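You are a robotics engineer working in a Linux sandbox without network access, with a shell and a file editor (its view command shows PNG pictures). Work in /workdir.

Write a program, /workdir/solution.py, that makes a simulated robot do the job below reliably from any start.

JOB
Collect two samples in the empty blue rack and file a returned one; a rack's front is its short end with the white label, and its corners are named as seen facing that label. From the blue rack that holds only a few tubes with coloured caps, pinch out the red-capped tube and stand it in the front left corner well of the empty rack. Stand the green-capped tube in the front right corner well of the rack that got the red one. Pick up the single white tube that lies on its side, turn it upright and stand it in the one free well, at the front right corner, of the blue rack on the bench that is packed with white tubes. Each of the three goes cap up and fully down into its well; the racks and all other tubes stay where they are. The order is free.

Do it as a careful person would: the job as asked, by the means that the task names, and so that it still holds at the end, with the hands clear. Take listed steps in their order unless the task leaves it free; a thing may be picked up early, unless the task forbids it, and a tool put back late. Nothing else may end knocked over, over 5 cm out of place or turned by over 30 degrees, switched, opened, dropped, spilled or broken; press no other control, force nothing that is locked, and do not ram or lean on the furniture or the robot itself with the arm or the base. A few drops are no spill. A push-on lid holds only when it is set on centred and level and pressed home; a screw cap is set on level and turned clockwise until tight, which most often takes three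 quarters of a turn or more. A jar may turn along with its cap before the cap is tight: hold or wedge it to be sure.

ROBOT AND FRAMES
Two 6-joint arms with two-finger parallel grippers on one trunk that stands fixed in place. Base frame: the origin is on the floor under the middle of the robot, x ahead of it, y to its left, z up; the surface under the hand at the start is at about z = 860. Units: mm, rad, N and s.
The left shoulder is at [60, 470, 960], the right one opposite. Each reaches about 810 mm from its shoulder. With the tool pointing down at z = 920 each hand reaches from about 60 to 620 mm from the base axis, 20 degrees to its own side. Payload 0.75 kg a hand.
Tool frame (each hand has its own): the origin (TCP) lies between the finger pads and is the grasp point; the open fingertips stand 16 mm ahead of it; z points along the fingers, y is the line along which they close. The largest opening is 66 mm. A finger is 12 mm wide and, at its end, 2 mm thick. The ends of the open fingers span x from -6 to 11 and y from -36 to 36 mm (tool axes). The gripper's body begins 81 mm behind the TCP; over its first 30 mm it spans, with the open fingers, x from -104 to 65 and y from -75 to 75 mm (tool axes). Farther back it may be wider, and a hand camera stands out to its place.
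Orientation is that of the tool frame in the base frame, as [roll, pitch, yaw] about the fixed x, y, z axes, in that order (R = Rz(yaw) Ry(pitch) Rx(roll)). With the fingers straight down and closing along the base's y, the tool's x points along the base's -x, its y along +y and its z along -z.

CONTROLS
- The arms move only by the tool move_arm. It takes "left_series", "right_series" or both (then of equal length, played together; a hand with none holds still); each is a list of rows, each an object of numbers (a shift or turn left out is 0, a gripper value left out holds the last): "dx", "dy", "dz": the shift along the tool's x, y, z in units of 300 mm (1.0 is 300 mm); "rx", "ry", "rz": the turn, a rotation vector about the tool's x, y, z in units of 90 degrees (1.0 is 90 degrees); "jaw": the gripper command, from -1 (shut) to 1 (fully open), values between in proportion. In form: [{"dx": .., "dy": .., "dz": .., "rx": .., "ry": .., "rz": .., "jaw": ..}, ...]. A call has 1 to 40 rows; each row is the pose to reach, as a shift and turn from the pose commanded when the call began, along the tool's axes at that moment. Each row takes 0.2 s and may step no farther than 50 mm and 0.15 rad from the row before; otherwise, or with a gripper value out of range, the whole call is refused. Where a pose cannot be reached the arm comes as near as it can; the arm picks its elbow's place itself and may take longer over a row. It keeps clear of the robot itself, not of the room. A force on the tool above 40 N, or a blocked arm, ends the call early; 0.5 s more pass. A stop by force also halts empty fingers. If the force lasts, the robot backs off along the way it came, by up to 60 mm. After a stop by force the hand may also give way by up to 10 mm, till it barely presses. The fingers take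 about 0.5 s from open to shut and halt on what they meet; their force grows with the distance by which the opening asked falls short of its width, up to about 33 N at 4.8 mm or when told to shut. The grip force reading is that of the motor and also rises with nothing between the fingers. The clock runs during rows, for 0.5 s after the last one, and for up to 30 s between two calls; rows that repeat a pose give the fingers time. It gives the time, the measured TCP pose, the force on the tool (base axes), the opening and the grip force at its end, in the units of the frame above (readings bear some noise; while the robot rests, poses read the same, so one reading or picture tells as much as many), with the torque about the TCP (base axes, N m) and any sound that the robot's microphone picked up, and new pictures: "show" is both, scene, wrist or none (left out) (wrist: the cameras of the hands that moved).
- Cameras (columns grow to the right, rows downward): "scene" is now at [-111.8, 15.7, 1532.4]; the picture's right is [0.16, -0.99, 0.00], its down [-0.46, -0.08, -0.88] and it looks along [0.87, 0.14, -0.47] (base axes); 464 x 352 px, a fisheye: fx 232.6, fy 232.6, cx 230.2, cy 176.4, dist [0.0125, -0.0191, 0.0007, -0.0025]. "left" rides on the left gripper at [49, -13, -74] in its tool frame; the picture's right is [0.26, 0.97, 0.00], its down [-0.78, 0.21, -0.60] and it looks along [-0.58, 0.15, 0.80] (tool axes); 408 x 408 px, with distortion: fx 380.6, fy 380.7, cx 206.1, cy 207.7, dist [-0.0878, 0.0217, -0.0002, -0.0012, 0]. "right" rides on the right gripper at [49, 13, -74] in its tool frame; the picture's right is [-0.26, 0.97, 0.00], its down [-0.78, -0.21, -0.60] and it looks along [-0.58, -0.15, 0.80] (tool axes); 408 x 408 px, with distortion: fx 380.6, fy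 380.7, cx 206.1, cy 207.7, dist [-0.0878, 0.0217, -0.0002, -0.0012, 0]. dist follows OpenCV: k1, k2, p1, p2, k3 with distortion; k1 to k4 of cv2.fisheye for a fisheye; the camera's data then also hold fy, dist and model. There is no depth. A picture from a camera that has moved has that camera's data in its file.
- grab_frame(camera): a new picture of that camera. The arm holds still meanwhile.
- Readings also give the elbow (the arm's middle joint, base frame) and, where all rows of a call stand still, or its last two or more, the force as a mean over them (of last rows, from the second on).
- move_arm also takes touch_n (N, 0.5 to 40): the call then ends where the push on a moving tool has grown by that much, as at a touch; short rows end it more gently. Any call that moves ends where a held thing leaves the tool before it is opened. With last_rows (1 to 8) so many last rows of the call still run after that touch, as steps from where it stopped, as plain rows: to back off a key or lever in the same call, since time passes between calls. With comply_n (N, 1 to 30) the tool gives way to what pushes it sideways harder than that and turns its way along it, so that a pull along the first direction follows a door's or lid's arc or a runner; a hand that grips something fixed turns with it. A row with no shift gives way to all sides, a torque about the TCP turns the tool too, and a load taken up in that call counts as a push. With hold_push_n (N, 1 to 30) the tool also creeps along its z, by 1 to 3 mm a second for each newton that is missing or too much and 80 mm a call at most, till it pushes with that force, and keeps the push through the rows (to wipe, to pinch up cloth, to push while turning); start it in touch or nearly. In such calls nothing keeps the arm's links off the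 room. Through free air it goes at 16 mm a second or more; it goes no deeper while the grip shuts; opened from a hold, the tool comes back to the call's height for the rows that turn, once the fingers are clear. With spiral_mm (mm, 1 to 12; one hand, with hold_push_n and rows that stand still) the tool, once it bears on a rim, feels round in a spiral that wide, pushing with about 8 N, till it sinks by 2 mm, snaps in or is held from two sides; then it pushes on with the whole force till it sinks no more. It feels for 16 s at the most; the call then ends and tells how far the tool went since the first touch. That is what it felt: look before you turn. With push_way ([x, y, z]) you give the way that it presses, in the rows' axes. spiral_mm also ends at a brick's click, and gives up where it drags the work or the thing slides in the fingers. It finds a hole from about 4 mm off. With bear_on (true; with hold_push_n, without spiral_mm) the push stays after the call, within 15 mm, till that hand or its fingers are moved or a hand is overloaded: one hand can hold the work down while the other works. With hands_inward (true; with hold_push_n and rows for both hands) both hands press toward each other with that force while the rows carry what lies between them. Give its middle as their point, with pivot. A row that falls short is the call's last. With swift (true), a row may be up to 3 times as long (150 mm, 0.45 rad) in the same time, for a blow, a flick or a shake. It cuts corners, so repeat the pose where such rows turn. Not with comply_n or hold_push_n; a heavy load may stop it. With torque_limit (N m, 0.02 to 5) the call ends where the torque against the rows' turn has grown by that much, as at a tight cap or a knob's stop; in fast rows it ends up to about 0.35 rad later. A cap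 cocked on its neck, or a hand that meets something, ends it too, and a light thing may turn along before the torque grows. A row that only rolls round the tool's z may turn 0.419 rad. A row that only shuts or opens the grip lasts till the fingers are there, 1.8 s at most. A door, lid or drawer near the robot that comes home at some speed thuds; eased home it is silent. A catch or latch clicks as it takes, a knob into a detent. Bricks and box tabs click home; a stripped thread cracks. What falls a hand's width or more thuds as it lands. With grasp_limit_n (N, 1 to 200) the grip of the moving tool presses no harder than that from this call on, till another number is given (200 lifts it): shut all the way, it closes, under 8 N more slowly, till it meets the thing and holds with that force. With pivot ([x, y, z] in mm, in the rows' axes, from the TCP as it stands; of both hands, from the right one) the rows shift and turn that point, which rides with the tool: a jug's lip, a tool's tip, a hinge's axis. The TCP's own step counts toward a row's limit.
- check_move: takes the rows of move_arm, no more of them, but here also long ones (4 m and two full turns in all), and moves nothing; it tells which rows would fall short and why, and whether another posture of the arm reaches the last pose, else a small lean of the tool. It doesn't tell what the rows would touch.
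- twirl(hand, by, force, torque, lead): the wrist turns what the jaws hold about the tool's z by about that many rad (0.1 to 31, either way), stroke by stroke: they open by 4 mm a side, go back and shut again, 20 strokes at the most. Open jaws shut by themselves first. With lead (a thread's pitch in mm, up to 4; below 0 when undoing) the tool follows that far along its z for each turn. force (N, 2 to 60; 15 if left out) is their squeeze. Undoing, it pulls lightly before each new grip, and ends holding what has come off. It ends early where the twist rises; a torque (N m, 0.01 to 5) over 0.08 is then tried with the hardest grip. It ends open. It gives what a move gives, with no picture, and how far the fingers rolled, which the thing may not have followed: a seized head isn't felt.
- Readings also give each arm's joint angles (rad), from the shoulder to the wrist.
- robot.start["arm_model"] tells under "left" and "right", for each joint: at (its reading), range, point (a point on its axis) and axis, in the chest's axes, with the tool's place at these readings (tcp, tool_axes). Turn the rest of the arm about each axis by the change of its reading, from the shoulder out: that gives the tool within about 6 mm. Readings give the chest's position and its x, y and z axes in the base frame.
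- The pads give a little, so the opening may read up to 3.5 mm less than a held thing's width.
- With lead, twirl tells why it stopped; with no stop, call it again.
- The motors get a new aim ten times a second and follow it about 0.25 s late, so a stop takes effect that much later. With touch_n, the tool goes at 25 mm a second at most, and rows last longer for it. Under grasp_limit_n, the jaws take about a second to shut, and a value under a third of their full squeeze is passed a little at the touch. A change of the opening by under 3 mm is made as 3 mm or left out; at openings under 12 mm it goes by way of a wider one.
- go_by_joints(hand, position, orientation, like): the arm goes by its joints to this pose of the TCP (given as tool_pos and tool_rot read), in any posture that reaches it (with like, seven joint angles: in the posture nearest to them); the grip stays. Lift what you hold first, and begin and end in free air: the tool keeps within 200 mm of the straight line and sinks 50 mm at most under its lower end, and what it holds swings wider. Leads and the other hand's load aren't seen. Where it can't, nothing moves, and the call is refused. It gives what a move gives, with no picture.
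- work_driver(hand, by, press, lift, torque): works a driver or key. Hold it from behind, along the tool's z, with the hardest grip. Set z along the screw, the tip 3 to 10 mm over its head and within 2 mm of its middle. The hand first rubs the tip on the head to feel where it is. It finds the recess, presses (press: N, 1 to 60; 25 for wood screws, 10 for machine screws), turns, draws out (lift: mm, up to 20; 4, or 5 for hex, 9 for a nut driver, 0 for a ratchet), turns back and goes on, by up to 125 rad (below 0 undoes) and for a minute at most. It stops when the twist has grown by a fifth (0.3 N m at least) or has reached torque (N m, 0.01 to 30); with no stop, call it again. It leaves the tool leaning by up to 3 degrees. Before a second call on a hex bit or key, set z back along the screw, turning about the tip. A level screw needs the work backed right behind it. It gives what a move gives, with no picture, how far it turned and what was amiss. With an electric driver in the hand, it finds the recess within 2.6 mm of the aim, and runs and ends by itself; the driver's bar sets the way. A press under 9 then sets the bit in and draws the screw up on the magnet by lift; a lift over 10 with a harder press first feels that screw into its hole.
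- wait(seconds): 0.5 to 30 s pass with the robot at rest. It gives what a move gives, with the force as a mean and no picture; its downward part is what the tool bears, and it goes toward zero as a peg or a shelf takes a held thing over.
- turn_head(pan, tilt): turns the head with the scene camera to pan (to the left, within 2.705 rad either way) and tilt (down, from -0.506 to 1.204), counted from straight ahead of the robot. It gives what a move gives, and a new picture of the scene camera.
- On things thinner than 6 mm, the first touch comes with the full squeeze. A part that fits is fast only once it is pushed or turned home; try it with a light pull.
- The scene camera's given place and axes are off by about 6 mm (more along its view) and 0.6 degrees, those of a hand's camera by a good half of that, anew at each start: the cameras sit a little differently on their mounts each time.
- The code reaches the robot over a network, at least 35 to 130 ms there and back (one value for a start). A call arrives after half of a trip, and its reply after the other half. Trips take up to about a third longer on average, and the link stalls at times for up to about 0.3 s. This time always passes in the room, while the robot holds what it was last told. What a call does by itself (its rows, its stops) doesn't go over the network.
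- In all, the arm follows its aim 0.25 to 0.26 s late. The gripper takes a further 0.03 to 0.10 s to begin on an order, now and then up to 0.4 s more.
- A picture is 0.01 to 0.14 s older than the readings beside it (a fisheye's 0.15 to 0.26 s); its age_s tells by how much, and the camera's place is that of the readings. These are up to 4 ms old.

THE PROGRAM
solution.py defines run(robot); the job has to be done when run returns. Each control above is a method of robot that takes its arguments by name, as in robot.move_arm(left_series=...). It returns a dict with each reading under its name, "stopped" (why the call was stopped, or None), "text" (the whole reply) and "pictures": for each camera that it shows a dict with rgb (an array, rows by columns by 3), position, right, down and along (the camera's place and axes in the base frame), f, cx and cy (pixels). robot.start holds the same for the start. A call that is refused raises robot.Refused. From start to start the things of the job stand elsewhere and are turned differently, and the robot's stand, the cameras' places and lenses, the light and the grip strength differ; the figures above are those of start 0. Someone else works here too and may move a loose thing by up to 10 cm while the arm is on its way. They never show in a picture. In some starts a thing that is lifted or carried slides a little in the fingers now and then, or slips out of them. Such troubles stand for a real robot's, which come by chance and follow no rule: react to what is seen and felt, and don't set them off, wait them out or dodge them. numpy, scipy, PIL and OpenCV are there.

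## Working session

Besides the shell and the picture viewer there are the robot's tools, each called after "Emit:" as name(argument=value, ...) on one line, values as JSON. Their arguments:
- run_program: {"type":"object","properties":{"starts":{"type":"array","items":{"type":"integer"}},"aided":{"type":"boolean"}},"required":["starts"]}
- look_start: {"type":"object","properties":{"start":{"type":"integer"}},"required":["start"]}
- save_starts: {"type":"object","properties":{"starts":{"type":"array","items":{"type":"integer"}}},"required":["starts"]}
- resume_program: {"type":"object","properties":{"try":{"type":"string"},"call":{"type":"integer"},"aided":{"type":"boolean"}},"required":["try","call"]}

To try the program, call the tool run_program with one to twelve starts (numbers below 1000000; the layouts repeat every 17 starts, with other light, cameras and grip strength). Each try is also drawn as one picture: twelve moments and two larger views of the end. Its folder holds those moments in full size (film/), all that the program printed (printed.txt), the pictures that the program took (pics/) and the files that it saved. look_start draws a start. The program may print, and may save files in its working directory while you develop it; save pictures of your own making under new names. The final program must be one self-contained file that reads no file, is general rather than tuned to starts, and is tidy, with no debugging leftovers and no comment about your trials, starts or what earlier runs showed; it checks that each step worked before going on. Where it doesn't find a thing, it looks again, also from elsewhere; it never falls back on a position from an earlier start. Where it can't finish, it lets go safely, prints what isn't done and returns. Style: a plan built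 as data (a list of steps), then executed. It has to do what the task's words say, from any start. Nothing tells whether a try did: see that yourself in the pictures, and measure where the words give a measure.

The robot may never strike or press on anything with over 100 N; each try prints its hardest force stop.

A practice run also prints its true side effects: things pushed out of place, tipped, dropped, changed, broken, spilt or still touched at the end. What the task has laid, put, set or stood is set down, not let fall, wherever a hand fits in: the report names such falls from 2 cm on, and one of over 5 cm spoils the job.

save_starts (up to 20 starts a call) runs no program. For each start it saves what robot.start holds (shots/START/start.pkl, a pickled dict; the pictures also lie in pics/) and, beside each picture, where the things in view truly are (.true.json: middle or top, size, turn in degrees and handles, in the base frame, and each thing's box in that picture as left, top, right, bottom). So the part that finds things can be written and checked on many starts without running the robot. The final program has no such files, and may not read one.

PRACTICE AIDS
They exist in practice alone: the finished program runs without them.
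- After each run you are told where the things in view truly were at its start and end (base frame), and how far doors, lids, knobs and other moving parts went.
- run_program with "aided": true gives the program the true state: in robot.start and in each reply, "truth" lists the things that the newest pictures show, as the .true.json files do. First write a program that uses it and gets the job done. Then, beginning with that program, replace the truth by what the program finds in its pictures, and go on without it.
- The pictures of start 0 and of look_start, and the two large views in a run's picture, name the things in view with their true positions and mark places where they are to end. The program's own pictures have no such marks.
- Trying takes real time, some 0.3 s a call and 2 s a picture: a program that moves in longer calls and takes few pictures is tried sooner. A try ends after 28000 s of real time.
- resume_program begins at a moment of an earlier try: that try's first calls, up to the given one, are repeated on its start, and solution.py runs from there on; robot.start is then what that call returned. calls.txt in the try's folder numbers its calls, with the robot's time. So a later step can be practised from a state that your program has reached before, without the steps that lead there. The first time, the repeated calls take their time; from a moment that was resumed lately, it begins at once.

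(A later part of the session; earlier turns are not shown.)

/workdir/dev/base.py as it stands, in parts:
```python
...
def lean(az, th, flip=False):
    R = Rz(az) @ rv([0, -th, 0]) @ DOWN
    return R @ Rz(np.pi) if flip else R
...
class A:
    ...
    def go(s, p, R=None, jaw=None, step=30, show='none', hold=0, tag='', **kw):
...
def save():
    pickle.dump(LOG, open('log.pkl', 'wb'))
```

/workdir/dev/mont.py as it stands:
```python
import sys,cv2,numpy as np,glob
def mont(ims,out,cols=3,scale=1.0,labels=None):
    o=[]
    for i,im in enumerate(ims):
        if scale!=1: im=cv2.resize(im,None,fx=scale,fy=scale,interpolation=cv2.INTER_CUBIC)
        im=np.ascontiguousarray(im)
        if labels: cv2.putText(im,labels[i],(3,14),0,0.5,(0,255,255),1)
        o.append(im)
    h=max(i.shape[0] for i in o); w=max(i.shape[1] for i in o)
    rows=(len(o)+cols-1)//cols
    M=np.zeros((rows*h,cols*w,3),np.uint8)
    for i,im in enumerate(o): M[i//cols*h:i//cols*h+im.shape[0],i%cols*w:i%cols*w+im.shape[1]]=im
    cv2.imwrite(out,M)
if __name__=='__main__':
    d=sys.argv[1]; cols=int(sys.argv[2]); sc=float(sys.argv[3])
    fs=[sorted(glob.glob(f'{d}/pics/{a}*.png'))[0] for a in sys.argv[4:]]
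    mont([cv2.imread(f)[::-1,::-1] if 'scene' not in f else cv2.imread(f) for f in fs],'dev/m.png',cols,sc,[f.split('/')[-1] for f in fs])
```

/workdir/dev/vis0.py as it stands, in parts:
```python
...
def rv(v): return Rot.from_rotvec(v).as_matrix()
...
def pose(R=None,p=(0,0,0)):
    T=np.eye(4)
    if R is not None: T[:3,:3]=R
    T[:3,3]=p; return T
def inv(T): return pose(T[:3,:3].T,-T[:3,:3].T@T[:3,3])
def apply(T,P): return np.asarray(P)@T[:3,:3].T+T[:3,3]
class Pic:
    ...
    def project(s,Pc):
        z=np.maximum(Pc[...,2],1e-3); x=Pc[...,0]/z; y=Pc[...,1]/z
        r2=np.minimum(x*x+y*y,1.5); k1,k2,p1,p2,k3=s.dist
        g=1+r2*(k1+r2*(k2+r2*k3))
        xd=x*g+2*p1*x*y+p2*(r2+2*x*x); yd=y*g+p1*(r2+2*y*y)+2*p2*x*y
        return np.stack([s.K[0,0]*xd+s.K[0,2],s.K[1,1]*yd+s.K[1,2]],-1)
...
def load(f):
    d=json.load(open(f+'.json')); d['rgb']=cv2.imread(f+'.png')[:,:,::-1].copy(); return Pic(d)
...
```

View /workdir/dev/m.png

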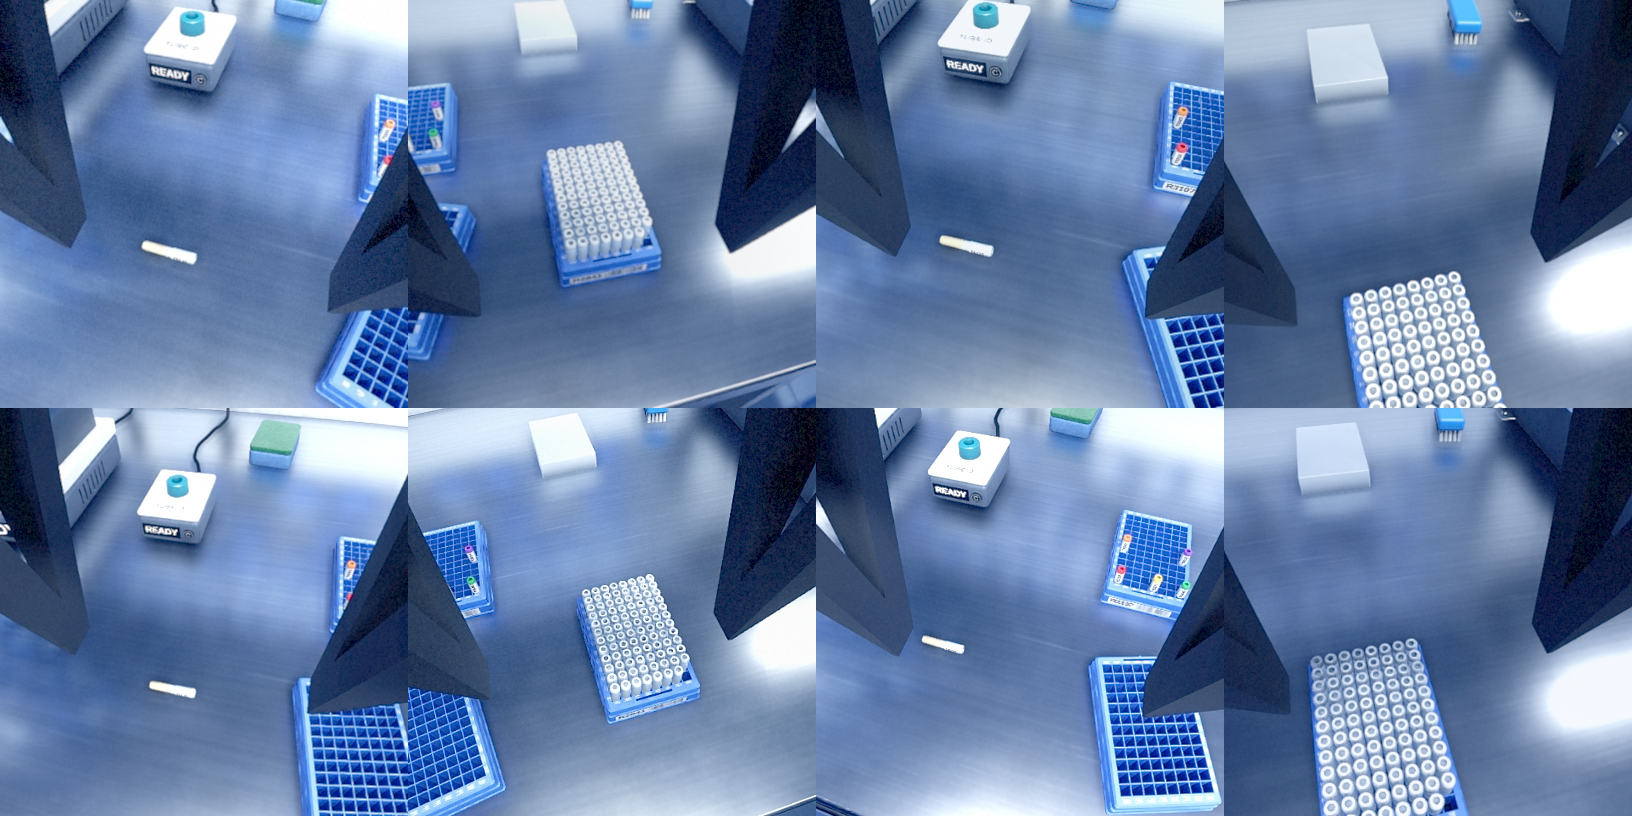

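Emit:
save_starts(starts=[17,18,19,20,21,22,23,24,25,26,27,28,29,30,31,32,33,34,35,36])

```text
shots/17: start.pkl, pics/000_scene.true.json, pics/000_right.true.json, pics/000_left.true.json
shots/18: start.pkl, pics/000_scene.true.json, pics/000_right.true.json, pics/000_left.true.json
shots/19: start.pkl, pics/000_scene.true.json, pics/000_right.true.json, pics/000_left.true.json
shots/20: start.pkl, pics/000_scene.true.json, pics/000_right.true.json, pics/000_left.true.json
shots/21: start.pkl, pics/000_scene.true.json, pics/000_right.true.json, pics/000_left.true.json
shots/22: start.pkl, pics/000_scene.true.json, pics/000_right.true.json, pics/000_left.true.json
shots/23: start.pkl, pics/000_scene.true.json, pics/000_right.true.json, pics/000_left.true.json
shots/24: start.pkl, pics/000_scene.true.json, pics/000_right.true.json, pics/000_left.true.json
shots/25: start.pkl, pics/000_scene.true.json, pics/000_right.true.json, pics/000_left.true.json
shots/26: start.pkl, pics/000_scene.true.json, pics/000_right.true.json, pics/000_left.true.json
shots/27: start.pkl, pics/000_scene.true.json, pics/000_right.true.json, pics/000_left.true.json
shots/28: start.pkl, pics/000_scene.true.json, pics/000_right.true.json, pics/000_left.true.json
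shots/29: start.pkl, pics/000_scene.true.json, pics/000_right.true.json, pics/000_left.true.json
shots/30: start.pkl, pics/000_scene.true.json, pics/000_right.true.json, pics/000_left.true.json
shots/31: start.pkl, pics/000_scene.true.json, pics/000_right.true.json, pics/000_left.true.json
shots/32: start.pkl, pics/000_scene.true.json, pics/000_right.true.json, pics/000_left.true.json
shots/33: start.pkl, pics/000_scene.true.json, pics/000_right.true.json, pics/000_left.true.json
shots/34: start.pkl, pics/000_scene.true.json, pics/000_right.true.json, pics/000_left.true.json
shots/35: start.pkl, pics/000_scene.true.json, pics/000_right.true.json, pics/000_left.true.json
shots/36: start.pkl, pics/000_scene.true.json, pics/000_right.true.json, pics/000_left.true.json
```

```bash
cd /workdir; cat > dev/fing.py <<'E'
import sys; sys.path.insert(0,'dev')
from vis0 import *
import pickle
from scipy.ndimage import map_coordinates
from scipy.optimize import minimize
np.set_printoptions(suppress=True,precision=2,linewidth=200)
def rpy(a): return Rot.from_euler('xyz',a).as_matrix()
data=[]
for s in range(37):
    st=pickle.load(open(f'shots/{s}/start.pkl','rb'))
    for c in('left','right'):
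        p=Pic(st['pictures'][c]); M=pose(rpy(st[c+'_tool_rot']),st[c+'_tool_pos']); C=inv(M)@p.T
        g=np.log(cv2.GaussianBlur(p.rgb.astype(np.float32).mean(2),(0,0),1.0)+8)
        data.append((s,c,p,C,g,st[c+'_width']))
print([ (d[3][:3,3].round(1).tolist(),round(d[2].K[0,0])) for d in data[:12]])
s,c,p,C,g,w=data[6]
def ray(px):
    n=cv2.undistortPoints(np.array([[[407.-px[0],407.-px[1]]]]),p.K,p.dist)[0,0]; return C[:3,:3]@np.r_[n,1]
for px in [(55,0),(87,218),(72,247),(0,207),(407,128),(331,279),(328,311),(407,308)]:
    r=ray(px); o=C[:3,3]; y=-33 if px[0]<200 else 33
    print(px,'z16',o+r*(16-o[2])/r[2],'y33',o+r*(y-o[1])/r[1])
# model of the +y finger relative to its pad plane: A (inner edge up), B, C tip corners, D lower edge
def segs(V,w):
    out=[]
    for sg in(-1,1):
        W=(V+[0,w/2,0])*[1,sg,1]
        out+=[(W[0],W[1],sg),(W[1],W[2],sg),(W[3],W[4],sg)]
    return out
def samples(p,C,V,w,t):
    P=[];N=[];X=[]
    for k,(a,b,sg) in enumerate(segs(V,w)):
        n=8 if k%3==1 else 25
        f=np.linspace(.12,.88,n) if k%3==1 else np.linspace(.03,.97,n)
        Q=a+f[:,None]*(b-a); Ci=inv(pose(C[:3,:3],C[:3,3]+t))
        px=p.project(apply(Ci,Q)); d=p.project(apply(Ci,Q+(b-a)*0.01))-px; d/=np.linalg.norm(d,axis=1)[:,None]
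        P.append(px);N.append(sg*np.c_[d[:,1],-d[:,0]]);X.append(np.c_[np.full(n,k),f])
    return np.vstack(P),np.vstack(N),np.vstack(X)
def samp(g,px): return map_coordinates(g,[px[...,1],px[...,0]],order=1,cval=np.nan)
if __name__=='__main__':
    pickle.dump(None,open('/tmp/x','wb'))
E
python3 dev/fing.py
```

```text
[([47.6, -11.9, -73.0], 381), ([47.4, 12.8, -74.2], 381), ([48.3, -11.4, -72.7], 381), ([47.8, 14.2, -73.8], 381), ([47.3, -13.5, -73.1], 381), ([47.3, 11.7, -74.2], 381), ([48.3, -15.0, -72.7], 381), ([49.6, 11.1, -74.1], 381), ([46.5, -12.4, -72.7], 381), ([47.1, 12.5, -74.2], 381), ([48.9, -11.1, -72.4], 381), ([47.8, 14.7, -74.0], 381)]
(55, 0) z16 [-117.53  105.48   16.  ] y33 [ 73.05 -33.   -85.98]
(87, 218) z16 [-0.78 31.24 16.  ] y33 [  67.37  -33.   -107.25]
(72, 247) z16 [ 8.91 31.19 16.  ] y33 [  63.62  -33.   -107.29]
(0, 207) z16 [ 2.5  58.05 16.  ] y33 [ 59.56 -33.   -94.58]
(407, 128) z16 [-64.01 -59.51  16.  ] y33 [ 169.41   33.   -168.43]
(331, 279) z16 [  0.35 -36.6   16.  ] y33 [ 154.83   33.   -269.95]
(328, 311) z16 [  9.07 -36.48  16.  ] y33 [ 135.94   33.   -271.05]
(407, 308) z16 [  3.57 -55.65  16.  ] y33 [ 101.1    33.   -177.53]
```

```bash
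cd /workdir; python3 - <<'E'
s=open('dev/fing.py').read()
s=s.replace("y=-33 if px[0]<200 else 33","y=33 if px[0]<200 else -33").replace("    pickle.dump(None,open('/tmp/x','wb'))","""    V=np.array([[-12,0,-15],[-0.3,0.5,16],[9,0.5,16],[9,1,16],[18,25,-15.]])
    s,c,p,C,g,w=data[6]
    for px,k in [((55,0),0),((0,207),4)]: pass
    T=np.zeros((len(data),3))
    def init(i,V):
        s,c,p,C,g,w=data[i]; best=(-9,None)
        def sc(t):
            P,N,X=samples(p,C,V,w,t); d=samp(g,P+2*N)-samp(g,P-2*N); return np.nansum(np.clip(d,-.3,.3))/len(d)
        for t in np.mgrid[-5:5.1:1.25,-5:5.1:1.25,-6:6.1:3].reshape(3,-1).T:
            t=C[:3,:3]@t; v=sc(t)
            if v>best[0]: best=(v,t)
        r=minimize(lambda t:-sc(t),best[1],method='Nelder-Mead',options=dict(xatol=.05,initial_simplex=best[1]+np.vstack([np.zeros(3),np.eye(3)*.6])))
        return r.x,-r.fun
    def meas(i,V,t,rng):
        s,c,p,C,g,w=data[i]; P,N,X=samples(p,C,V,w,t); o=np.arange(-rng,rng+.01,.25)
        Q=P[:,None]+o[None,:,None]*N[:,None]; e=np.exp(g); d=samp(e,Q+N[:,None])-samp(e,Q-N[:,None]); d=np.nan_to_num(d,nan=-9)
        k=d.argmax(1); ok=(d.max(1)>3)&(k>0)&(k<len(o)-1)&(d.min(1)>-9)
        return P+o[k][:,None]*N,ok
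    # rough model from the clicked points of one picture
    def hit(px,ax,v):
        r=ray(px); o=C[:3,3]+[0,2.7,0]; return o+r*(v-o[ax])/r[ax]
    A=hit((407,128),1,-33); print(A,hit((55,0),1,33),hit((0,207),2,-10),hit((407,308),2,-10))
    V[0]=[A[0],0,A[2]]; D=hit((0,207),2,-10); V[4]=[D[0],D[1]-33,D[2]]
    for it in range(4):
        if it<2:
            r=[init(i,V) for i in range(len(data))]; T=np.array([a for a,b in r]); print('score',np.array([b for a,b in r]).round(2))
        Ms=[meas(i,V,T[i],[8,4,2.5,2][it]) for i in range(len(data))]
        def res1(i,V,t):
            s,c,p,C,g,w=data[i]; P,N,X=samples(p,C,V,w,t); return ((P-Ms[i][0])*N).sum(1)*Ms[i][1]
        V0=V.copy()
        from scipy.sparse import lil_matrix
        n=len(data); m=len(res1(0,V,T[0]))
        def f(x):
            Vv=x[:15].reshape(5,3); Tt=x[15:].reshape(-1,3)
            return np.concatenate([res1(i,Vv,Tt[i]) for i in range(n)]+[Tt.ravel()/2,(Vv-V0).ravel()/20])
        S=lil_matrix((n*m+3*n+15,15+3*n)); S[:,:15]=1
        for i in range(n): S[i*m:(i+1)*m,15+3*i:18+3*i]=1; S[n*m+3*i:n*m+3*i+3,15+3*i:18+3*i]=1
        r=least_squares(f,np.r_[V.ravel(),T.ravel()],jac_sparsity=S,loss='soft_l1',f_scale=.6,max_nfev=40,x_scale='jac')
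        V=r.x[:15].reshape(5,3);T=r.x[15:].reshape(-1,3); e=r.fun[:n*m]
        print(V,'med',np.median(np.abs(e[e!=0])),'T mean',T[0::2].mean(0),T[1::2].mean(0),'sd',T.std(0))
    G=np.array([d[3][:3,3] for d in data]); 
    for h in(0,1): print('given mean/sd',G[h::2].mean(0),G[h::2].std(0),'true mean/sd',(G+T)[h::2].mean(0),(G+T)[h::2].std(0))
    pickle.dump((V,T),open('dev/fing.pkl','wb'))
    from mont import mont
    ims=[]
    for i in range(6,14):
        s,c,p,C,g,w=data[i]; a=(255*(p.rgb[:,:,::-1]/255.)**0.5).astype(np.uint8).copy()
        for q in samples(p,C,V,w,T[i])[0]: cv2.circle(a,(int(round(q[0])),int(round(q[1]))),1,(0,0,255),-1)
        ims.append(a[::-1,::-1])
    mont(ims,'dev/m.png',4)
""")
open('dev/fing.py','w').write(s)
E
time python3 dev/fing.py | tail -42
```

```text
[([47.6, -11.9, -73.0], 381), ([47.4, 12.8, -74.2], 381), ([48.3, -11.4, -72.7], 381), ([47.8, 14.2, -73.8], 381), ([47.3, -13.5, -73.1], 381), ([47.3, 11.7, -74.2], 381), ([48.3, -15.0, -72.7], 381), ([49.6, 11.1, -74.1], 381), ([46.5, -12.4, -72.7], 381), ([47.1, 12.5, -74.2], 381), ([48.9, -11.1, -72.4], 381), ([47.8, 14.7, -74.0], 381)]
(55, 0) z16 [-117.53  105.48   16.  ] y33 [-17.78  33.   -37.37]
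(87, 218) z16 [-0.78 31.24 16.  ] y33 [-2.65 33.   19.38]
(72, 247) z16 [ 8.91 31.19 16.  ] y33 [ 7.36 33.   19.48]
(0, 207) z16 [ 2.5  58.05 16.  ] y33 [ 18.2   33.   -14.42]
(407, 128) z16 [-64.01 -59.51  16.  ] y33 [  2.88 -33.   -36.86]
(331, 279) z16 [  0.35 -36.6   16.  ] y33 [  8.35 -33.     1.19]
(328, 311) z16 [  9.07 -36.48  16.  ] y33 [ 15.43 -33.     1.61]
(407, 308) z16 [  3.57 -55.65  16.  ] y33 [ 28.49 -33.   -33.45]
[ -3.93 -33.   -31.47] [-14.07  33.   -39.36] [ 15.92  39.34 -10.  ] [ 16.67 -41.04 -10.  ]
score [0.24 0.24 0.24 0.22 0.23 0.23 0.23 0.24 0.25 0.25 0.17 0.2  0.23 0.25 0.23 0.19 0.25 0.23 0.24 0.22 0.22 0.22 0.25 0.19 0.26 0.21 0.23 0.23 0.23 0.24 0.24 0.21 0.22 0.2  0.22 0.24 0.24 0.24 0.22
 0.2  0.24 0.26 0.22 0.19 0.25 0.24 0.24 0.22 0.22 0.2  0.25 0.23 0.24 0.23 0.22 0.21 0.22 0.22 0.24 0.26 0.2  0.22 0.23 0.25 0.19 0.21 0.25 0.2  0.22 0.23 0.21 0.18 0.18 0.21]
[[ -6.07   0.14 -10.51]
 [  1.56  -1.88  11.54]
 [  8.82  -1.77  11.72]
 [  9.78  -0.22  14.51]
 [ 14.52   8.54  -7.49]] med 0.2991071851682521 T mean [-0.02  0.92 -0.32] [-0.07 -1.29  0.95] sd [2.86 2.43 3.64]
score [0.29 0.29 0.29 0.26 0.28 0.29 0.28 0.29 0.3  0.3  0.29 0.29 0.29 0.29 0.28 0.27 0.28 0.28 0.29 0.27 0.28 0.28 0.26 0.19 0.3  0.28 0.27 0.28 0.28 0.29 0.29 0.26 0.28 0.26 0.24 0.29 0.29 0.3  0.19
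 0.25 0.3  0.29 0.29 0.25 0.29 0.29 0.28 0.3  0.27 0.26 0.29 0.27 0.29 0.29 0.26 0.26 0.27 0.27 0.27 0.3  0.22 0.25 0.29 0.3  0.19 0.28 0.28 0.26 0.29 0.29 0.3  0.28 0.21 0.26]
[[ -7.51  -0.36 -21.28]
 [  3.13  -3.24   8.49]
 [ 21.08  -3.2    8.55]
 [ 13.92   4.43  -2.65]
 [ 18.79  14.43 -26.44]] med 0.25314510514580846 T mean [-0.15  1.42 -0.35] [ 0.04 -1.29  0.53] sd [2.78 2.58 3.01]
[[ -7.76  -0.43 -24.5 ]
 [  3.62  -3.55   7.61]
 [ 21.54  -3.51   7.66]
 [ 14.31   3.19  -2.38]
 [ 18.83  13.81 -25.73]] med 0.2242986526499572 T mean [-0.11  1.54 -0.4 ] [ 0.07 -1.43  0.55] sd [2.76 2.64 2.97]
[[ -7.76  -0.43 -24.48]
 [  3.61  -3.54   7.6 ]
 [ 21.48  -3.47   7.83]
 [ 14.33   3.1   -2.39]
 [ 18.79  13.92 -25.74]] med 0.238033279597959 T mean [-0.1   1.53 -0.41] [ 0.06 -1.43  0.56] sd [2.75 2.64 2.97]
given mean/sd [ 48.52 -12.81 -72.8 ] [1.31 1.19 0.35] true mean/sd [ 48.42 -11.28 -73.22] [2.11 1.73 3.01]
given mean/sd [ 48.5   12.93 -74.13] [1.15 1.18 0.12] true mean/sd [ 48.56  11.49 -73.58] [2.47 2.13 2.72]
real	1m55.365s
user	1m55.289s
sys	0m0.246s
```

View /workdir/dev/m.png

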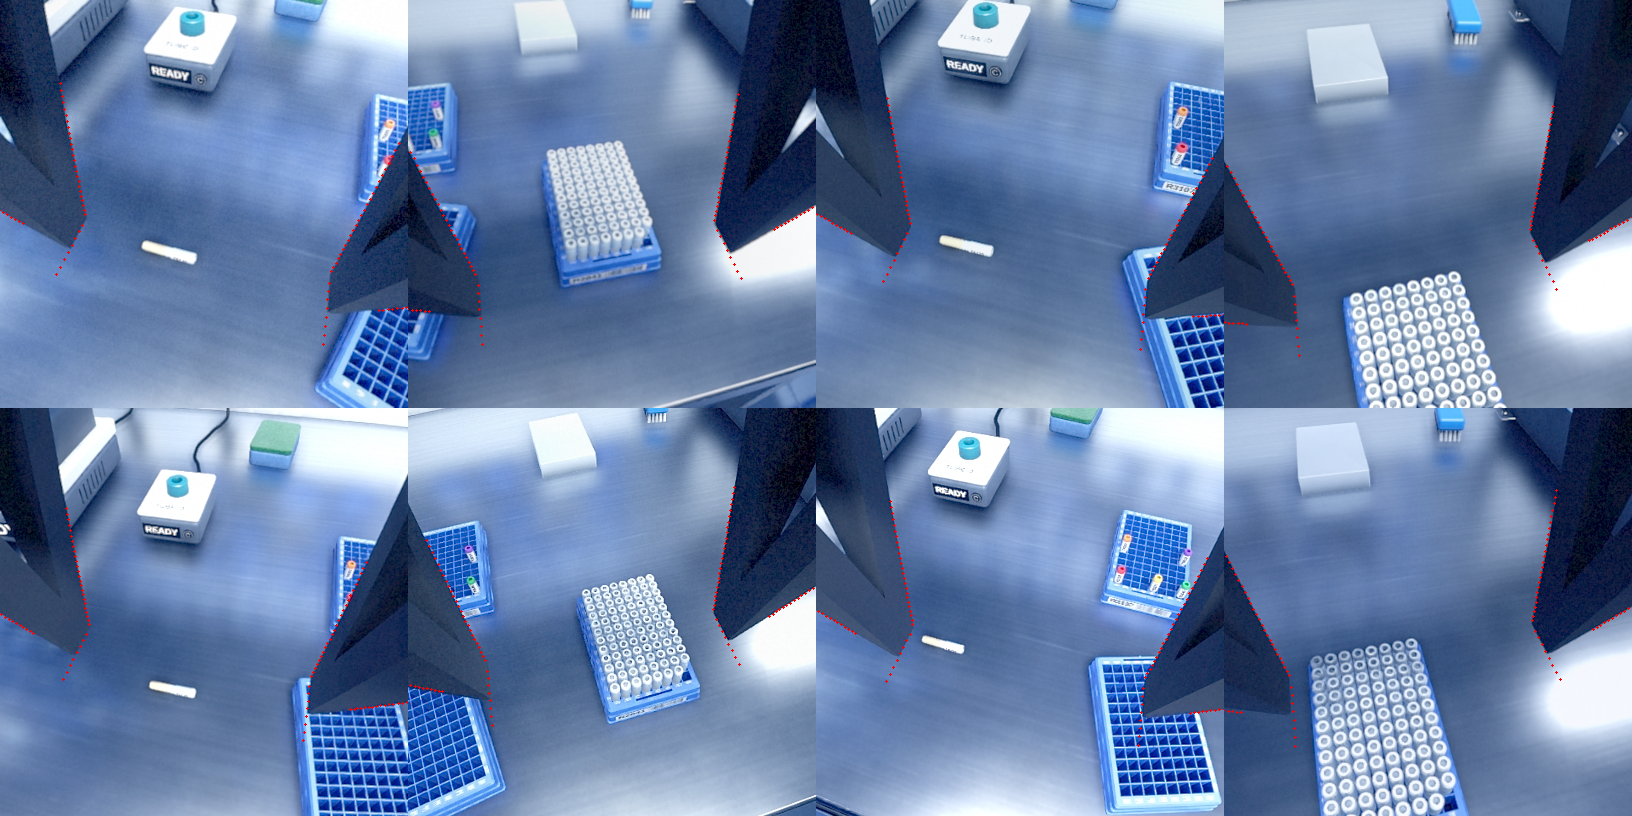

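```bash
cd /workdir; cat > dev/e5.py <<'E'
import io,contextlib
def run(robot):
  with contextlib.redirect_stdout(io.StringIO()):
    L = A(robot, 'left'); Rr = A(robot, 'right')
    L.go([430, 280, 1000], lean(np.radians(-25),np.radians(12)))
    Rr.go([480, -330, 1000], lean(np.radians(20),np.radians(12)))
    for a in (L,Rr):
        for j in (1,0.5,0,-0.4,-0.7):
            a.go(a.p,jaw=j,hold=3,show='wrist',tag='f')
    save()
E
cat dev/base.py dev/kin0.py dev/e5.py > solution.py
```

```text
(no output)
```

Emit:
run_program(starts=[1,2,3,4,5,6], aided=true)

```text
start 1: the program ran to its end; ended at 20 s after 12 calls; force stops 0; side effects: none; picture: runs/008_start1/film.png
truly, at the start (base frame, mm): empty rack well a1 top [365.0, 35.0, 862.0], turned 153.0 degrees; empty rack well h1 top [309.0, 64.0, 862.0], turned 153.0 degrees; stray tube middle [360.0, 179.0, 864.0], turned -90.0 degrees; full rack well h1 top [320.0, -201.0, 862.0], turned -90.0 degrees; sample tube middle [320.0, -157.0, 883.0], turned 0.0 degrees; sample tube middle [321.0, -166.0, 883.0], turned 135.0 degrees; sample tube middle [329.0, -157.0, 883.0], turned 45.0 degrees; sample tube middle [321.0, -148.0, 883.0], turned 90.0 degrees; sample tube middle [330.0, -166.0, 883.0], turned 135.0 degrees; sample tube middle [329.0, -148.0, 883.0], turned 45.0 degrees; sample tube middle [320.0, -175.0, 883.0], turned 0.0 degrees; sample tube middle [330.0, -175.0, 883.0], turned 135.0 degrees; sample tube middle [338.0, -157.0, 883.0], turned 0.0 degrees; sample tube middle [339.0, -166.0, 883.0], turned 135.0 degrees; sample tube middle [321.0, -139.0, 883.0], turned 135.0 degrees; sample tube middle [338.0, -147.0, 883.0], turned -45.0 degrees
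truly, at the end (base frame, mm): empty rack well a1 top [365.0, 35.0, 862.0], turned 153.0 degrees; empty rack well h1 top [309.0, 64.0, 862.0], turned 153.0 degrees; full rack well h1 top [320.0, -201.0, 862.0], turned -90.0 degrees; tube reader middle [600.0, 240.0, 891.0], turned -90.0 degrees; full rack middle [370.0, -170.0, 872.0], turned -90.0 degrees; scanner hood middle [621.0, 450.0, 973.0], turned to -0.0 degrees (shut 0.0, open 100.0); rack scanner middle [620.0, 450.0, 902.0], turned -90.0 degrees; covers drawer middle [365.0, 300.0, 696.0], slid to 0.0 (shut 0.0, open 380.0); order rack middle [520.0, 0.0, 872.0], turned -90.0 degrees; rack cover middle [730.0, -170.0, 871.0], turned -90.0 degrees; empty tube rack middle [314.0, 6.0, 872.0], turned 153.0 degrees; frost brush middle [800.0, -340.0, 877.0], turned -10.0 degrees; tube reader cord middle [796.0, 249.0, 867.0]; picker guard middle [498.0, -700.0, 1128.0], slid to 0.0 (shut 0.0, open 300.0); window sponge middle [800.0, 140.0, 876.0]; tube count dial middle [495.0, -740.0, 892.0], turned to 0.0 degrees (shut 0.0, open 150.0)
truly, parts that move: scan key slides from 0 (shut) to 2 (open) mm: -0 at the start, -0 to -0 on the way, -0 at the end; clear key slides from 0 (shut) to 2 (open) mm: -0 at the start, -0 to -0 on the way, -0 at the end; scanner hood turns from 0 (shut) to 100 (open) degrees: -0 at the start, -0 to -0 on the way, -0 at the end; covers drawer slides from 0 (shut) to 380 (open) mm: 0 at the start, 0 to 0 on the way, 0 at the end; picker guard slides from 0 (shut) to 300 (open) mm: 0 at the start, 0 to 0 on the way, 0 at the end; tube count dial turns from 0 (shut) to 150 (open) degrees: 0 at the start, 0 to 0 on the way, 0 at the end

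start 2: the program ran to its end; ended at 20 s after 12 calls; force stops 0; side effects: none; picture: runs/008_start2/film.png
truly, at the start (base frame, mm): empty rack well a1 top [396.0, 6.0, 862.0], turned 113.0 degrees; green capped tube middle [470.0, -31.0, 881.0], turned -90.0 degrees; empty rack well h1 top [371.0, 63.0, 862.0], turned 113.0 degrees; stray tube middle [360.0, 179.0, 864.0], turned -90.0 degrees; full rack well h1 top [320.0, -201.0, 862.0], turned -90.0 degrees; sample tube middle [321.0, -139.0, 883.0], turned 135.0 degrees; sample tube middle [321.0, -148.0, 883.0], turned 90.0 degrees; sample tube middle [330.0, -138.0, 883.0], turned 180.0 degrees; sample tube middle [320.0, -157.0, 883.0], turned 0.0 degrees; sample tube middle [329.0, -148.0, 883.0], turned 45.0 degrees; sample tube middle [338.0, -138.0, 883.0], turned -90.0 degrees; sample tube middle [321.0, -166.0, 883.0], turned 135.0 degrees; sample tube middle [329.0, -157.0, 883.0], turned 45.0 degrees; sample tube middle [338.0, -147.0, 883.0], turned -45.0 degrees; sample tube middle [330.0, -166.0, 883.0], turned 135.0 degrees; sample tube middle [320.0, -175.0, 883.0], turned 0.0 degrees
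truly, at the end (base frame, mm): empty rack well a1 top [396.0, 6.0, 862.0], turned 113.0 degrees; empty rack well h1 top [371.0, 63.0, 862.0], turned 113.0 degrees; full rack well h1 top [320.0, -201.0, 862.0], turned -90.0 degrees; tube reader middle [600.0, 240.0, 891.0], turned -90.0 degrees; full rack middle [370.0, -170.0, 872.0], turned -90.0 degrees; scanner hood middle [621.0, 450.0, 973.0], turned to -0.0 degrees (shut 0.0, open 100.0); rack scanner middle [620.0, 450.0, 902.0], turned -90.0 degrees; empty tube rack middle [338.0, 15.0, 872.0], turned 113.0 degrees; covers drawer middle [365.0, 300.0, 696.0], slid to 0.0 (shut 0.0, open 380.0); order rack middle [520.0, 0.0, 872.0], turned -90.0 degrees; rack cover middle [730.0, -170.0, 871.0], turned -90.0 degrees; frost brush middle [800.0, -340.0, 877.0], turned -10.0 degrees; tube reader cord middle [796.0, 249.0, 867.0]; picker guard middle [498.0, -700.0, 1128.0], slid to 0.0 (shut 0.0, open 300.0); window sponge middle [800.0, 140.0, 876.0]
truly, parts that move: clear key slides from 0 (shut) to 2 (open) mm: -0 at the start, -0 to -0 on the way, -0 at the end; scan key slides from 0 (shut) to 2 (open) mm: -0 at the start, -0 to -0 on the way, -0 at the end; scanner hood turns from 0 (shut) to 100 (open) degrees: -0 at the start, -0 to -0 on the way, -0 at the end; covers drawer slides from 0 (shut) to 380 (open) mm: 0 at the start, 0 to 0 on the way, 0 at the end; picker guard slides from 0 (shut) to 300 (open) mm: 0 at the start, 0 to 0 on the way, 0 at the end

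start 3: the program ran to its end; ended at 20 s after 12 calls; force stops 0; side effects: none; picture: runs/008_start3/film.png
truly, at the start (base frame, mm): red capped tube middle [520.0, 32.0, 881.0], turned -90.0 degrees; empty rack well a1 top [431.0, -47.0, 862.0], turned 72.0 degrees; green capped tube middle [520.0, -31.0, 881.0], turned -90.0 degrees; empty rack well h1 top [450.0, 13.0, 862.0], turned 72.0 degrees; stray tube middle [410.0, 179.0, 864.0], turned -90.0 degrees; full rack well h1 top [370.0, -201.0, 862.0], turned -90.0 degrees; sample tube middle [371.0, -139.0, 883.0], turned 135.0 degrees; sample tube middle [371.0, -148.0, 883.0], turned 90.0 degrees; sample tube middle [370.0, -157.0, 883.0], turned 0.0 degrees; sample tube middle [371.0, -166.0, 883.0], turned 135.0 degrees; sample tube middle [370.0, -175.0, 883.0], turned 0.0 degrees; sample tube middle [380.0, -138.0, 883.0], turned 180.0 degrees; sample tube middle [379.0, -148.0, 883.0], turned 45.0 degrees; sample tube middle [379.0, -157.0, 883.0], turned 45.0 degrees; sample tube middle [371.0, -183.0, 883.0], turned 180.0 degrees; sample tube middle [380.0, -166.0, 883.0], turned 135.0 degrees
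truly, at the end (base frame, mm): empty rack well a1 top [431.0, -47.0, 862.0], turned 72.0 degrees; empty rack well h1 top [450.0, 13.0, 862.0], turned 72.0 degrees; full rack well h1 top [370.0, -201.0, 862.0], turned -90.0 degrees; scan key middle [559.0, 398.0, 890.0], slid to -0.0 (shut 0.0, open 2.0); full rack middle [420.0, -170.0, 872.0], turned -90.0 degrees; clear key middle [601.0, 215.0, 881.0], slid to -0.0 (shut 0.0, open 2.0); tube reader middle [650.0, 240.0, 891.0], turned -90.0 degrees; scanner hood middle [671.0, 450.0, 973.0], turned to -0.0 degrees (shut 0.0, open 100.0); covers drawer middle [415.0, 300.0, 696.0], slid to 0.0 (shut 0.0, open 380.0); empty tube rack middle [393.0, -2.0, 872.0], turned 72.0 degrees; rack scanner middle [670.0, 450.0, 902.0], turned -90.0 degrees; order rack middle [570.0, 0.0, 872.0], turned -90.0 degrees; rack cover middle [780.0, -170.0, 871.0], turned -90.0 degrees; frost brush middle [850.0, -340.0, 877.0], turned -10.0 degrees; picker guard middle [548.0, -700.0, 1128.0], slid to 0.0 (shut 0.0, open 300.0); tube reader cord middle [846.0, 249.0, 867.0]
truly, parts that move: clear key slides from 0 (shut) to 2 (open) mm: -0 at the start, -0 to -0 on the way, -0 at the end; scan key slides from 0 (shut) to 2 (open) mm: -0 at the start, -0 to -0 on the way, -0 at the end; scanner hood turns from 0 (shut) to 100 (open) degrees: -0 at the start, -0 to -0 on the way, -0 at the end; covers drawer slides from 0 (shut) to 380 (open) mm: 0 at the start, 0 to 0 on the way, 0 at the end; picker guard slides from 0 (shut) to 300 (open) mm: 0 at the start, 0 to 0 on the way, 0 at the end

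start 4: the program ran to its end; ended at 20 s after 12 calls; force stops 0; side effects: none; picture: runs/008_start4/film.png
truly, at the start (base frame, mm): red capped tube middle [470.0, -19.0, 881.0], turned -90.0 degrees; empty rack well a1 top [396.0, -63.0, 862.0], turned 114.0 degrees; empty rack well h1 top [371.0, -5.0, 862.0], turned 114.0 degrees; stray tube middle [360.0, 129.0, 864.0], turned -90.0 degrees; full rack well h1 top [320.0, -252.0, 862.0], turned -90.0 degrees; sample tube middle [365.0, -207.0, 883.0], turned -135.0 degrees; sample tube middle [374.0, -207.0, 883.0], turned 180.0 degrees; sample tube middle [365.0, -216.0, 883.0], turned 90.0 degrees; sample tube middle [374.0, -216.0, 883.0], turned -135.0 degrees; sample tube middle [365.0, -198.0, 883.0], turned -90.0 degrees; sample tube middle [356.0, -207.0, 883.0], turned -45.0 degrees; sample tube middle [374.0, -198.0, 883.0], turned -45.0 degrees; sample tube middle [356.0, -216.0, 883.0], turned -135.0 degrees; sample tube middle [356.0, -198.0, 883.0], turned -90.0 degrees; sample tube middle [383.0, -207.0, 883.0], turned 180.0 degrees; sample tube middle [365.0, -225.0, 883.0], turned -45.0 degrees
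truly, at the end (base frame, mm): empty rack well a1 top [396.0, -63.0, 862.0], turned 114.0 degrees; empty rack well h1 top [371.0, -5.0, 862.0], turned 114.0 degrees; full rack well h1 top [320.0, -252.0, 862.0], turned -90.0 degrees; scan key middle [509.0, 348.0, 890.0], slid to -0.0 (shut 0.0, open 2.0); full rack middle [370.0, -220.0, 872.0], turned -90.0 degrees; tube reader middle [600.0, 190.0, 891.0], turned -90.0 degrees; scanner hood middle [622.0, 400.0, 973.0], turned to -0.0 degrees (shut 0.0, open 100.0); rack scanner middle [620.0, 400.0, 902.0], turned -90.0 degrees; rack cover middle [730.0, -220.0, 871.0], turned -90.0 degrees; covers drawer middle [365.0, 250.0, 696.0], slid to 0.0 (shut 0.0, open 380.0); order rack middle [520.0, -50.0, 872.0], turned -90.0 degrees; empty tube rack middle [338.0, -54.0, 872.0], turned 114.0 degrees; frost brush middle [800.0, -390.0, 877.0], turned -10.0 degrees; tube reader cord middle [796.0, 199.0, 867.0]; window sponge middle [800.0, 90.0, 876.0]; picker guard middle [498.0, -750.0, 1128.0], slid to 0.0 (shut 0.0, open 300.0)
truly, parts that move: scan key slides from 0 (shut) to 2 (open) mm: -0 at the start, -0 to -0 on the way, -0 at the end; scanner hood turns from 0 (shut) to 100 (open) degrees: -0 at the start, -0 to -0 on the way, -0 at the end; covers drawer slides from 0 (shut) to 380 (open) mm: 0 at the start, 0 to 0 on the way, 0 at the end; picker guard slides from 0 (shut) to 300 (open) mm: 0 at the start, 0 to 0 on the way, 0 at the end

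start 5: the program ran to its end; ended at 20 s after 12 calls; force stops 0; side effects: none; picture: runs/008_start5/film.png
truly, at the start (base frame, mm): red capped tube middle [470.0, 32.0, 881.0], turned -90.0 degrees; empty rack well a1 top [386.0, -2.0, 862.0], turned 100.0 degrees; green capped tube middle [470.0, -31.0, 881.0], turned -90.0 degrees; empty rack well h1 top [375.0, 60.0, 862.0], turned 100.0 degrees; stray tube middle [360.0, 179.0, 864.0], turned -90.0 degrees; full rack well h1 top [320.0, -201.0, 862.0], turned -90.0 degrees; sample tube middle [321.0, -139.0, 883.0], turned 135.0 degrees; sample tube middle [321.0, -148.0, 883.0], turned 90.0 degrees; sample tube middle [320.0, -157.0, 883.0], turned 0.0 degrees; sample tube middle [330.0, -138.0, 883.0], turned 180.0 degrees; sample tube middle [321.0, -166.0, 883.0], turned 135.0 degrees; sample tube middle [329.0, -148.0, 883.0], turned 45.0 degrees; sample tube middle [329.0, -157.0, 883.0], turned 45.0 degrees; sample tube middle [320.0, -175.0, 883.0], turned 0.0 degrees; sample tube middle [338.0, -138.0, 883.0], turned -90.0 degrees; sample tube middle [330.0, -166.0, 883.0], turned 135.0 degrees
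truly, at the end (base frame, mm): empty rack well a1 top [386.0, -2.0, 862.0], turned 100.0 degrees; empty rack well h1 top [375.0, 60.0, 862.0], turned 100.0 degrees; full rack well h1 top [320.0, -201.0, 862.0], turned -90.0 degrees; tube reader middle [600.0, 240.0, 891.0], turned -90.0 degrees; full rack middle [370.0, -170.0, 872.0], turned -90.0 degrees; scanner hood middle [621.0, 450.0, 973.0], turned to -0.0 degrees (shut 0.0, open 100.0); rack scanner middle [620.0, 450.0, 902.0], turned -90.0 degrees; empty tube rack middle [332.0, 20.0, 872.0], turned 100.0 degrees; covers drawer middle [365.0, 300.0, 696.0], slid to 0.0 (shut 0.0, open 380.0); order rack middle [520.0, 0.0, 872.0], turned -90.0 degrees; rack cover middle [730.0, -170.0, 871.0], turned -90.0 degrees; frost brush middle [800.0, -340.0, 877.0], turned -10.0 degrees; picker guard middle [498.0, -700.0, 1128.0], slid to 0.0 (shut 0.0, open 300.0); window sponge middle [800.0, 140.0, 876.0]; tube count dial middle [495.0, -740.0, 892.0], turned to 0.0 degrees (shut 0.0, open 150.0)
truly, parts that move: clear key slides from 0 (shut) to 2 (open) mm: -0 at the start, -0 to -0 on the way, -0 at the end; scanner hood turns from 0 (shut) to 100 (open) degrees: -0 at the start, -0 to -0 on the way, -0 at the end; covers drawer slides from 0 (shut) to 380 (open) mm: 0 at the start, 0 to 0 on the way, 0 at the end; picker guard slides from 0 (shut) to 300 (open) mm: 0 at the start, 0 to 0 on the way, 0 at the end; tube count dial turns from 0 (shut) to 150 (open) degrees: 0 at the start, 0 to 0 on the way, 0 at the end

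start 6: the program ran to its end; ended at 21 s after 12 calls; force stops 0; side effects: none; picture: runs/008_start6/film.png
truly, at the start (base frame, mm): red capped tube middle [470.0, 82.0, 881.0], turned -90.0 degrees; empty rack well a1 top [390.0, 15.0, 862.0], turned 108.0 degrees; green capped tube middle [470.0, 19.0, 881.0], turned -90.0 degrees; empty rack well h1 top [371.0, 75.0, 862.0], turned 108.0 degrees; stray tube middle [360.0, 229.0, 864.0], turned -90.0 degrees; full rack well h1 top [320.0, -151.0, 862.0], turned -90.0 degrees; sample tube middle [330.0, -134.0, 883.0], turned 135.0 degrees; sample tube middle [339.0, -133.0, 883.0], turned 180.0 degrees; sample tube middle [330.0, -125.0, 883.0], turned 135.0 degrees; sample tube middle [338.0, -124.0, 883.0], turned -90.0 degrees; sample tube middle [330.0, -142.0, 883.0], turned 180.0 degrees; sample tube middle [321.0, -133.0, 883.0], turned 180.0 degrees; sample tube middle [338.0, -142.0, 883.0], turned -45.0 degrees; sample tube middle [320.0, -125.0, 883.0], turned 0.0 degrees; sample tube middle [348.0, -133.0, 883.0], turned -90.0 degrees; sample tube middle [320.0, -143.0, 883.0], turned 0.0 degrees
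truly, at the end (base frame, mm): empty rack well a1 top [390.0, 15.0, 862.0], turned 108.0 degrees; empty rack well h1 top [371.0, 75.0, 862.0], turned 108.0 degrees; full rack well h1 top [320.0, -151.0, 862.0], turned -90.0 degrees; tube reader middle [600.0, 290.0, 891.0], turned -90.0 degrees; full rack middle [370.0, -120.0, 872.0], turned -90.0 degrees; order rack middle [520.0, 50.0, 872.0], turned -90.0 degrees; scanner hood middle [621.0, 500.0, 973.0], turned to -0.0 degrees (shut 0.0, open 100.0); empty tube rack middle [333.0, 30.0, 872.0], turned 108.0 degrees; rack scanner middle [620.0, 500.0, 902.0], turned -90.0 degrees; covers drawer middle [365.0, 350.0, 696.0], slid to 0.0 (shut 0.0, open 380.0); frost brush middle [800.0, -290.0, 877.0], turned -10.0 degrees; rack cover middle [730.0, -120.0, 871.0], turned -90.0 degrees; picker guard middle [498.0, -650.0, 1128.0], slid to 0.0 (shut 0.0, open 300.0); tube reader cord middle [796.0, 299.0, 867.0]; window sponge middle [800.0, 190.0, 876.0]
truly, parts that move: clear key slides from 0 (shut) to 2 (open) mm: -0 at the start, -0 to -0 on the way, -0 at the end; scanner hood turns from 0 (shut) to 100 (open) degrees: -0 at the start, -0 to -0 on the way, -0 at the end; covers drawer slides from 0 (shut) to 380 (open) mm: 0 at the start, 0 to 0 on the way, 0 at the end; picker guard slides from 0 (shut) to 300 (open) mm: 0 at the start, 0 to 0 on the way, 0 at the end
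```

```bash
cd /workdir; cat > dev/fing2.py <<'E'
import sys; sys.path.insert(0,'dev')
from vis0 import *
import pickle
from scipy.ndimage import map_coordinates
from scipy.sparse import lil_matrix
np.set_printoptions(suppress=True,precision=2,linewidth=200)
def rpy(a): return Rot.from_euler('xyz',a).as_matrix()
G=[]
for s in range(1,7):
    log=pickle.load(open(f'runs/008_start{s}/log.pkl','rb'))
    for c in('left','right'):
        g=[]
        for e in log:
            if e['tag']=='f' and e['side']==c:
                r=e['reply'];p=Pic(r['pictures'][c]); C=inv(pose(rpy(r[c+'_tool_rot']),r[c+'_tool_pos']))@p.T
                g.append((p,C,cv2.GaussianBlur(p.rgb.astype(np.float32).mean(2),(0,0),0.8),r[c+'_width']))
        G.append(g)
print([x[3] for x in G[0]],[x[3] for x in G[3]],[x[1][:3,3].round(1) for x in G[0]])
def samples(p,C,V,w,t):
    Ci=inv(pose(rv(t[3:])@C[:3,:3],C[:3,3]+t[:3])); Q=[];D=[];S=[]
    for sg in(-1,1):
        W=(V+[0,w/2,0])*[1,sg,1]
        for k,n in((0,14),(1,6),(2,14)):
            f=np.linspace(.15,.85,n) if k==1 else np.linspace(.05,.95,n)
            Q.append(W[k]+f[:,None]*(W[k+1]-W[k]));D.append(np.tile(W[k+1]-W[k],(n,1)));S+=[sg]*n
    Q=np.vstack(Q);D=np.vstack(D);px=p.project(apply(Ci,Q)); d=p.project(apply(Ci,Q+D*.01))-px; d/=np.linalg.norm(d,axis=1)[:,None]
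    return px,np.array(S)[:,None]*np.c_[d[:,1],-d[:,0]]
def samp(g,px): return map_coordinates(g,[px[...,1],px[...,0]],order=1,cval=np.nan)
def meas(x,V,t,rng):
    p,C,g,w=x; P,N=samples(p,C,V,w,t); o=np.arange(-rng,rng+.01,.2)
    Q=P[:,None]+o[None,:,None]*N[:,None]; d=np.nan_to_num(samp(g,Q+N[:,None])-samp(g,Q-N[:,None]),nan=-99)
    k=d.argmax(1); return P+o[k][:,None]*N,(d.max(1)>4)&(k>0)&(k<len(o)-1)&(d.min(1)>-99)
V0,T0=pickle.load(open('dev/fing.pkl','rb'))
T=np.c_[T0[2:14],np.zeros((12,3))]
V=np.array([[-7.7,0,-15],[-0.5,-0.3,16],[9,-0.3,16],[16.5,18,-20.]])
V[0]=np.array([48.5,-33,-73.5])+(V0[0]-[48.5,-33,-73.5])*1.09; V[3]=np.array([48.5,-33,-73.5])+(V0[4]-[48.5,-33,-73.5])*1.09
for it,(rng,use) in enumerate([(8,2),(6,3),(5,5),(3,5),(2,5),(2,5)]):
    Ms=[[meas(x,V,T[i],rng) for x in g[:use]] for i,g in enumerate(G)]
    Vp=V.copy(); n=len(G); m=68*use
    def f(x):
        Vv=x[:12].reshape(4,3);Tt=x[12:].reshape(-1,6);o=[]
        for i,g in enumerate(G):
            for xx,(Q,ok) in zip(g,Ms[i]):
                P,N=samples(xx[0],xx[1],Vv,xx[3],Tt[i]); o.append(((P-Q)*N).sum(1)*ok)
        return np.concatenate(o+[(Tt/[2.5,2.5,2.5,.005,.005,.005]).ravel()*.5,(Vv-Vp).ravel()/30,[(Vv[0,2]+15)*3,(Vv[3,2]+15)*3]])
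    S=lil_matrix((n*m+6*n+14,12+6*n)); S[:,:12]=1
    for i in range(n): S[i*m:(i+1)*m,12+6*i:18+6*i]=1; S[n*m+6*i:n*m+6*i+6,12+6*i:18+6*i]=1
    r=least_squares(f,np.r_[V.ravel(),T.ravel()],jac_sparsity=S,loss='soft_l1',f_scale=.4,max_nfev=25,x_scale='jac')
    V=r.x[:12].reshape(4,3);T=r.x[12:].reshape(-1,6); e=r.fun[:n*m]
    print(V.ravel(),'med',np.median(np.abs(e[e!=0])).round(2),(e!=0).mean().round(2))
print(np.c_[T[:,:3],np.degrees(T[:,3:]),[g[0][1][:3,3]+t[:3] for g,t in zip(G,T)]])
pickle.dump((V,T),open('dev/fing2.pkl','wb'))
from mont import mont
ims=[]
for i in (0,3):
  for p,C,g,w in G[i][::2]+[G[i+4][3]]:
    a=(255*(p.rgb[:,:,::-1]/255.)**0.5).astype(np.uint8).copy()
    for q in samples(p,C,V,w,T[i if len(ims)%4<3 else i+4])[0]: cv2.circle(a,(int(round(q[0])),int(round(q[1]))),1,(0,0,255),-1)
    ims.append(a[::-1,::-1])
mont(ims,'dev/m.png',4)
E
time python3 dev/fing2.py
```

```text
[66.1, 50.1, 33.0, 19.9, 10.1] [66.1, 49.9, 33.1, 20.0, 9.9] [array([ 49. , -11.3, -73.4]), array([ 49.2, -11.3, -73.3]), array([ 49.1, -11.3, -73.3]), array([ 49.1, -11.3, -73.3]), array([ 49. , -11.2, -73.2])]
[-12.99   3.26 -15.    -1.18  -0.03  17.79   8.8    0.34  18.83  15.61  15.34 -15.  ] med 0.23 0.75
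[-12.92   3.24 -15.    -0.94  -0.16  17.45   9.09   0.19  18.56  15.22  16.61 -15.  ] med 0.25 0.91
[-12.94   3.25 -15.    -1.01  -0.12  17.45   9.04   0.17  18.78  15.02  16.95 -15.  ] med 0.29 0.93
[-12.96   3.25 -15.    -1.03  -0.14  17.44   9.01   0.17  18.75  15.04  16.85 -15.  ] med 0.26 0.92
[-12.96   3.25 -15.    -1.04  -0.14  17.43   9.     0.17  18.76  15.01  16.89 -15.  ] med 0.23 0.91
[-12.97   3.25 -15.    -1.06  -0.13  17.45   8.98   0.17  18.74  15.01  16.86 -15.  ] med 0.22 0.91
[[ -1.62  -2.79  -2.68  -0.44   0.15   0.01  47.34 -14.14 -76.08]
 [  1.3    1.26  -4.21  -0.25  -0.05  -0.45  48.65  14.86 -78.18]
 [  0.41  -0.57   0.81   0.38  -0.54  -0.13  47.69 -13.51 -72.3 ]
 [  3.82   2.34  -1.77   0.83   0.1    0.5   52.13  14.02 -75.73]
 [ -1.17   3.84   2.86   0.57   0.45   0.94  46.34 -10.61 -69.8 ]
 [ -1.84  -0.43   2.12  -0.02  -0.11   0.53  47.72  11.09 -72.38]
 [ -0.     0.19   0.66  -0.25  -0.38   0.    47.7  -11.45 -72.2 ]
 [ -1.41  -2.08  -0.38  -0.26   0.09   0.15  45.69   9.93 -74.33]
 [  0.97  -5.63  -3.86  -0.28   0.03  -0.48  50.91 -17.01 -77.09]
 [  6.51  -0.07   0.46   0.06   0.04   0.65  53.93  14.23 -73.4 ]
 [ -0.67  -2.15   0.24  -0.76   0.    -0.66  49.66 -13.67 -72.84]
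 [  0.37  -2.62   5.28   0.83   0.18   0.06  48.25  11.97 -68.58]]
real	0m22.185s
user	0m22.245s
sys	0m0.088s
```

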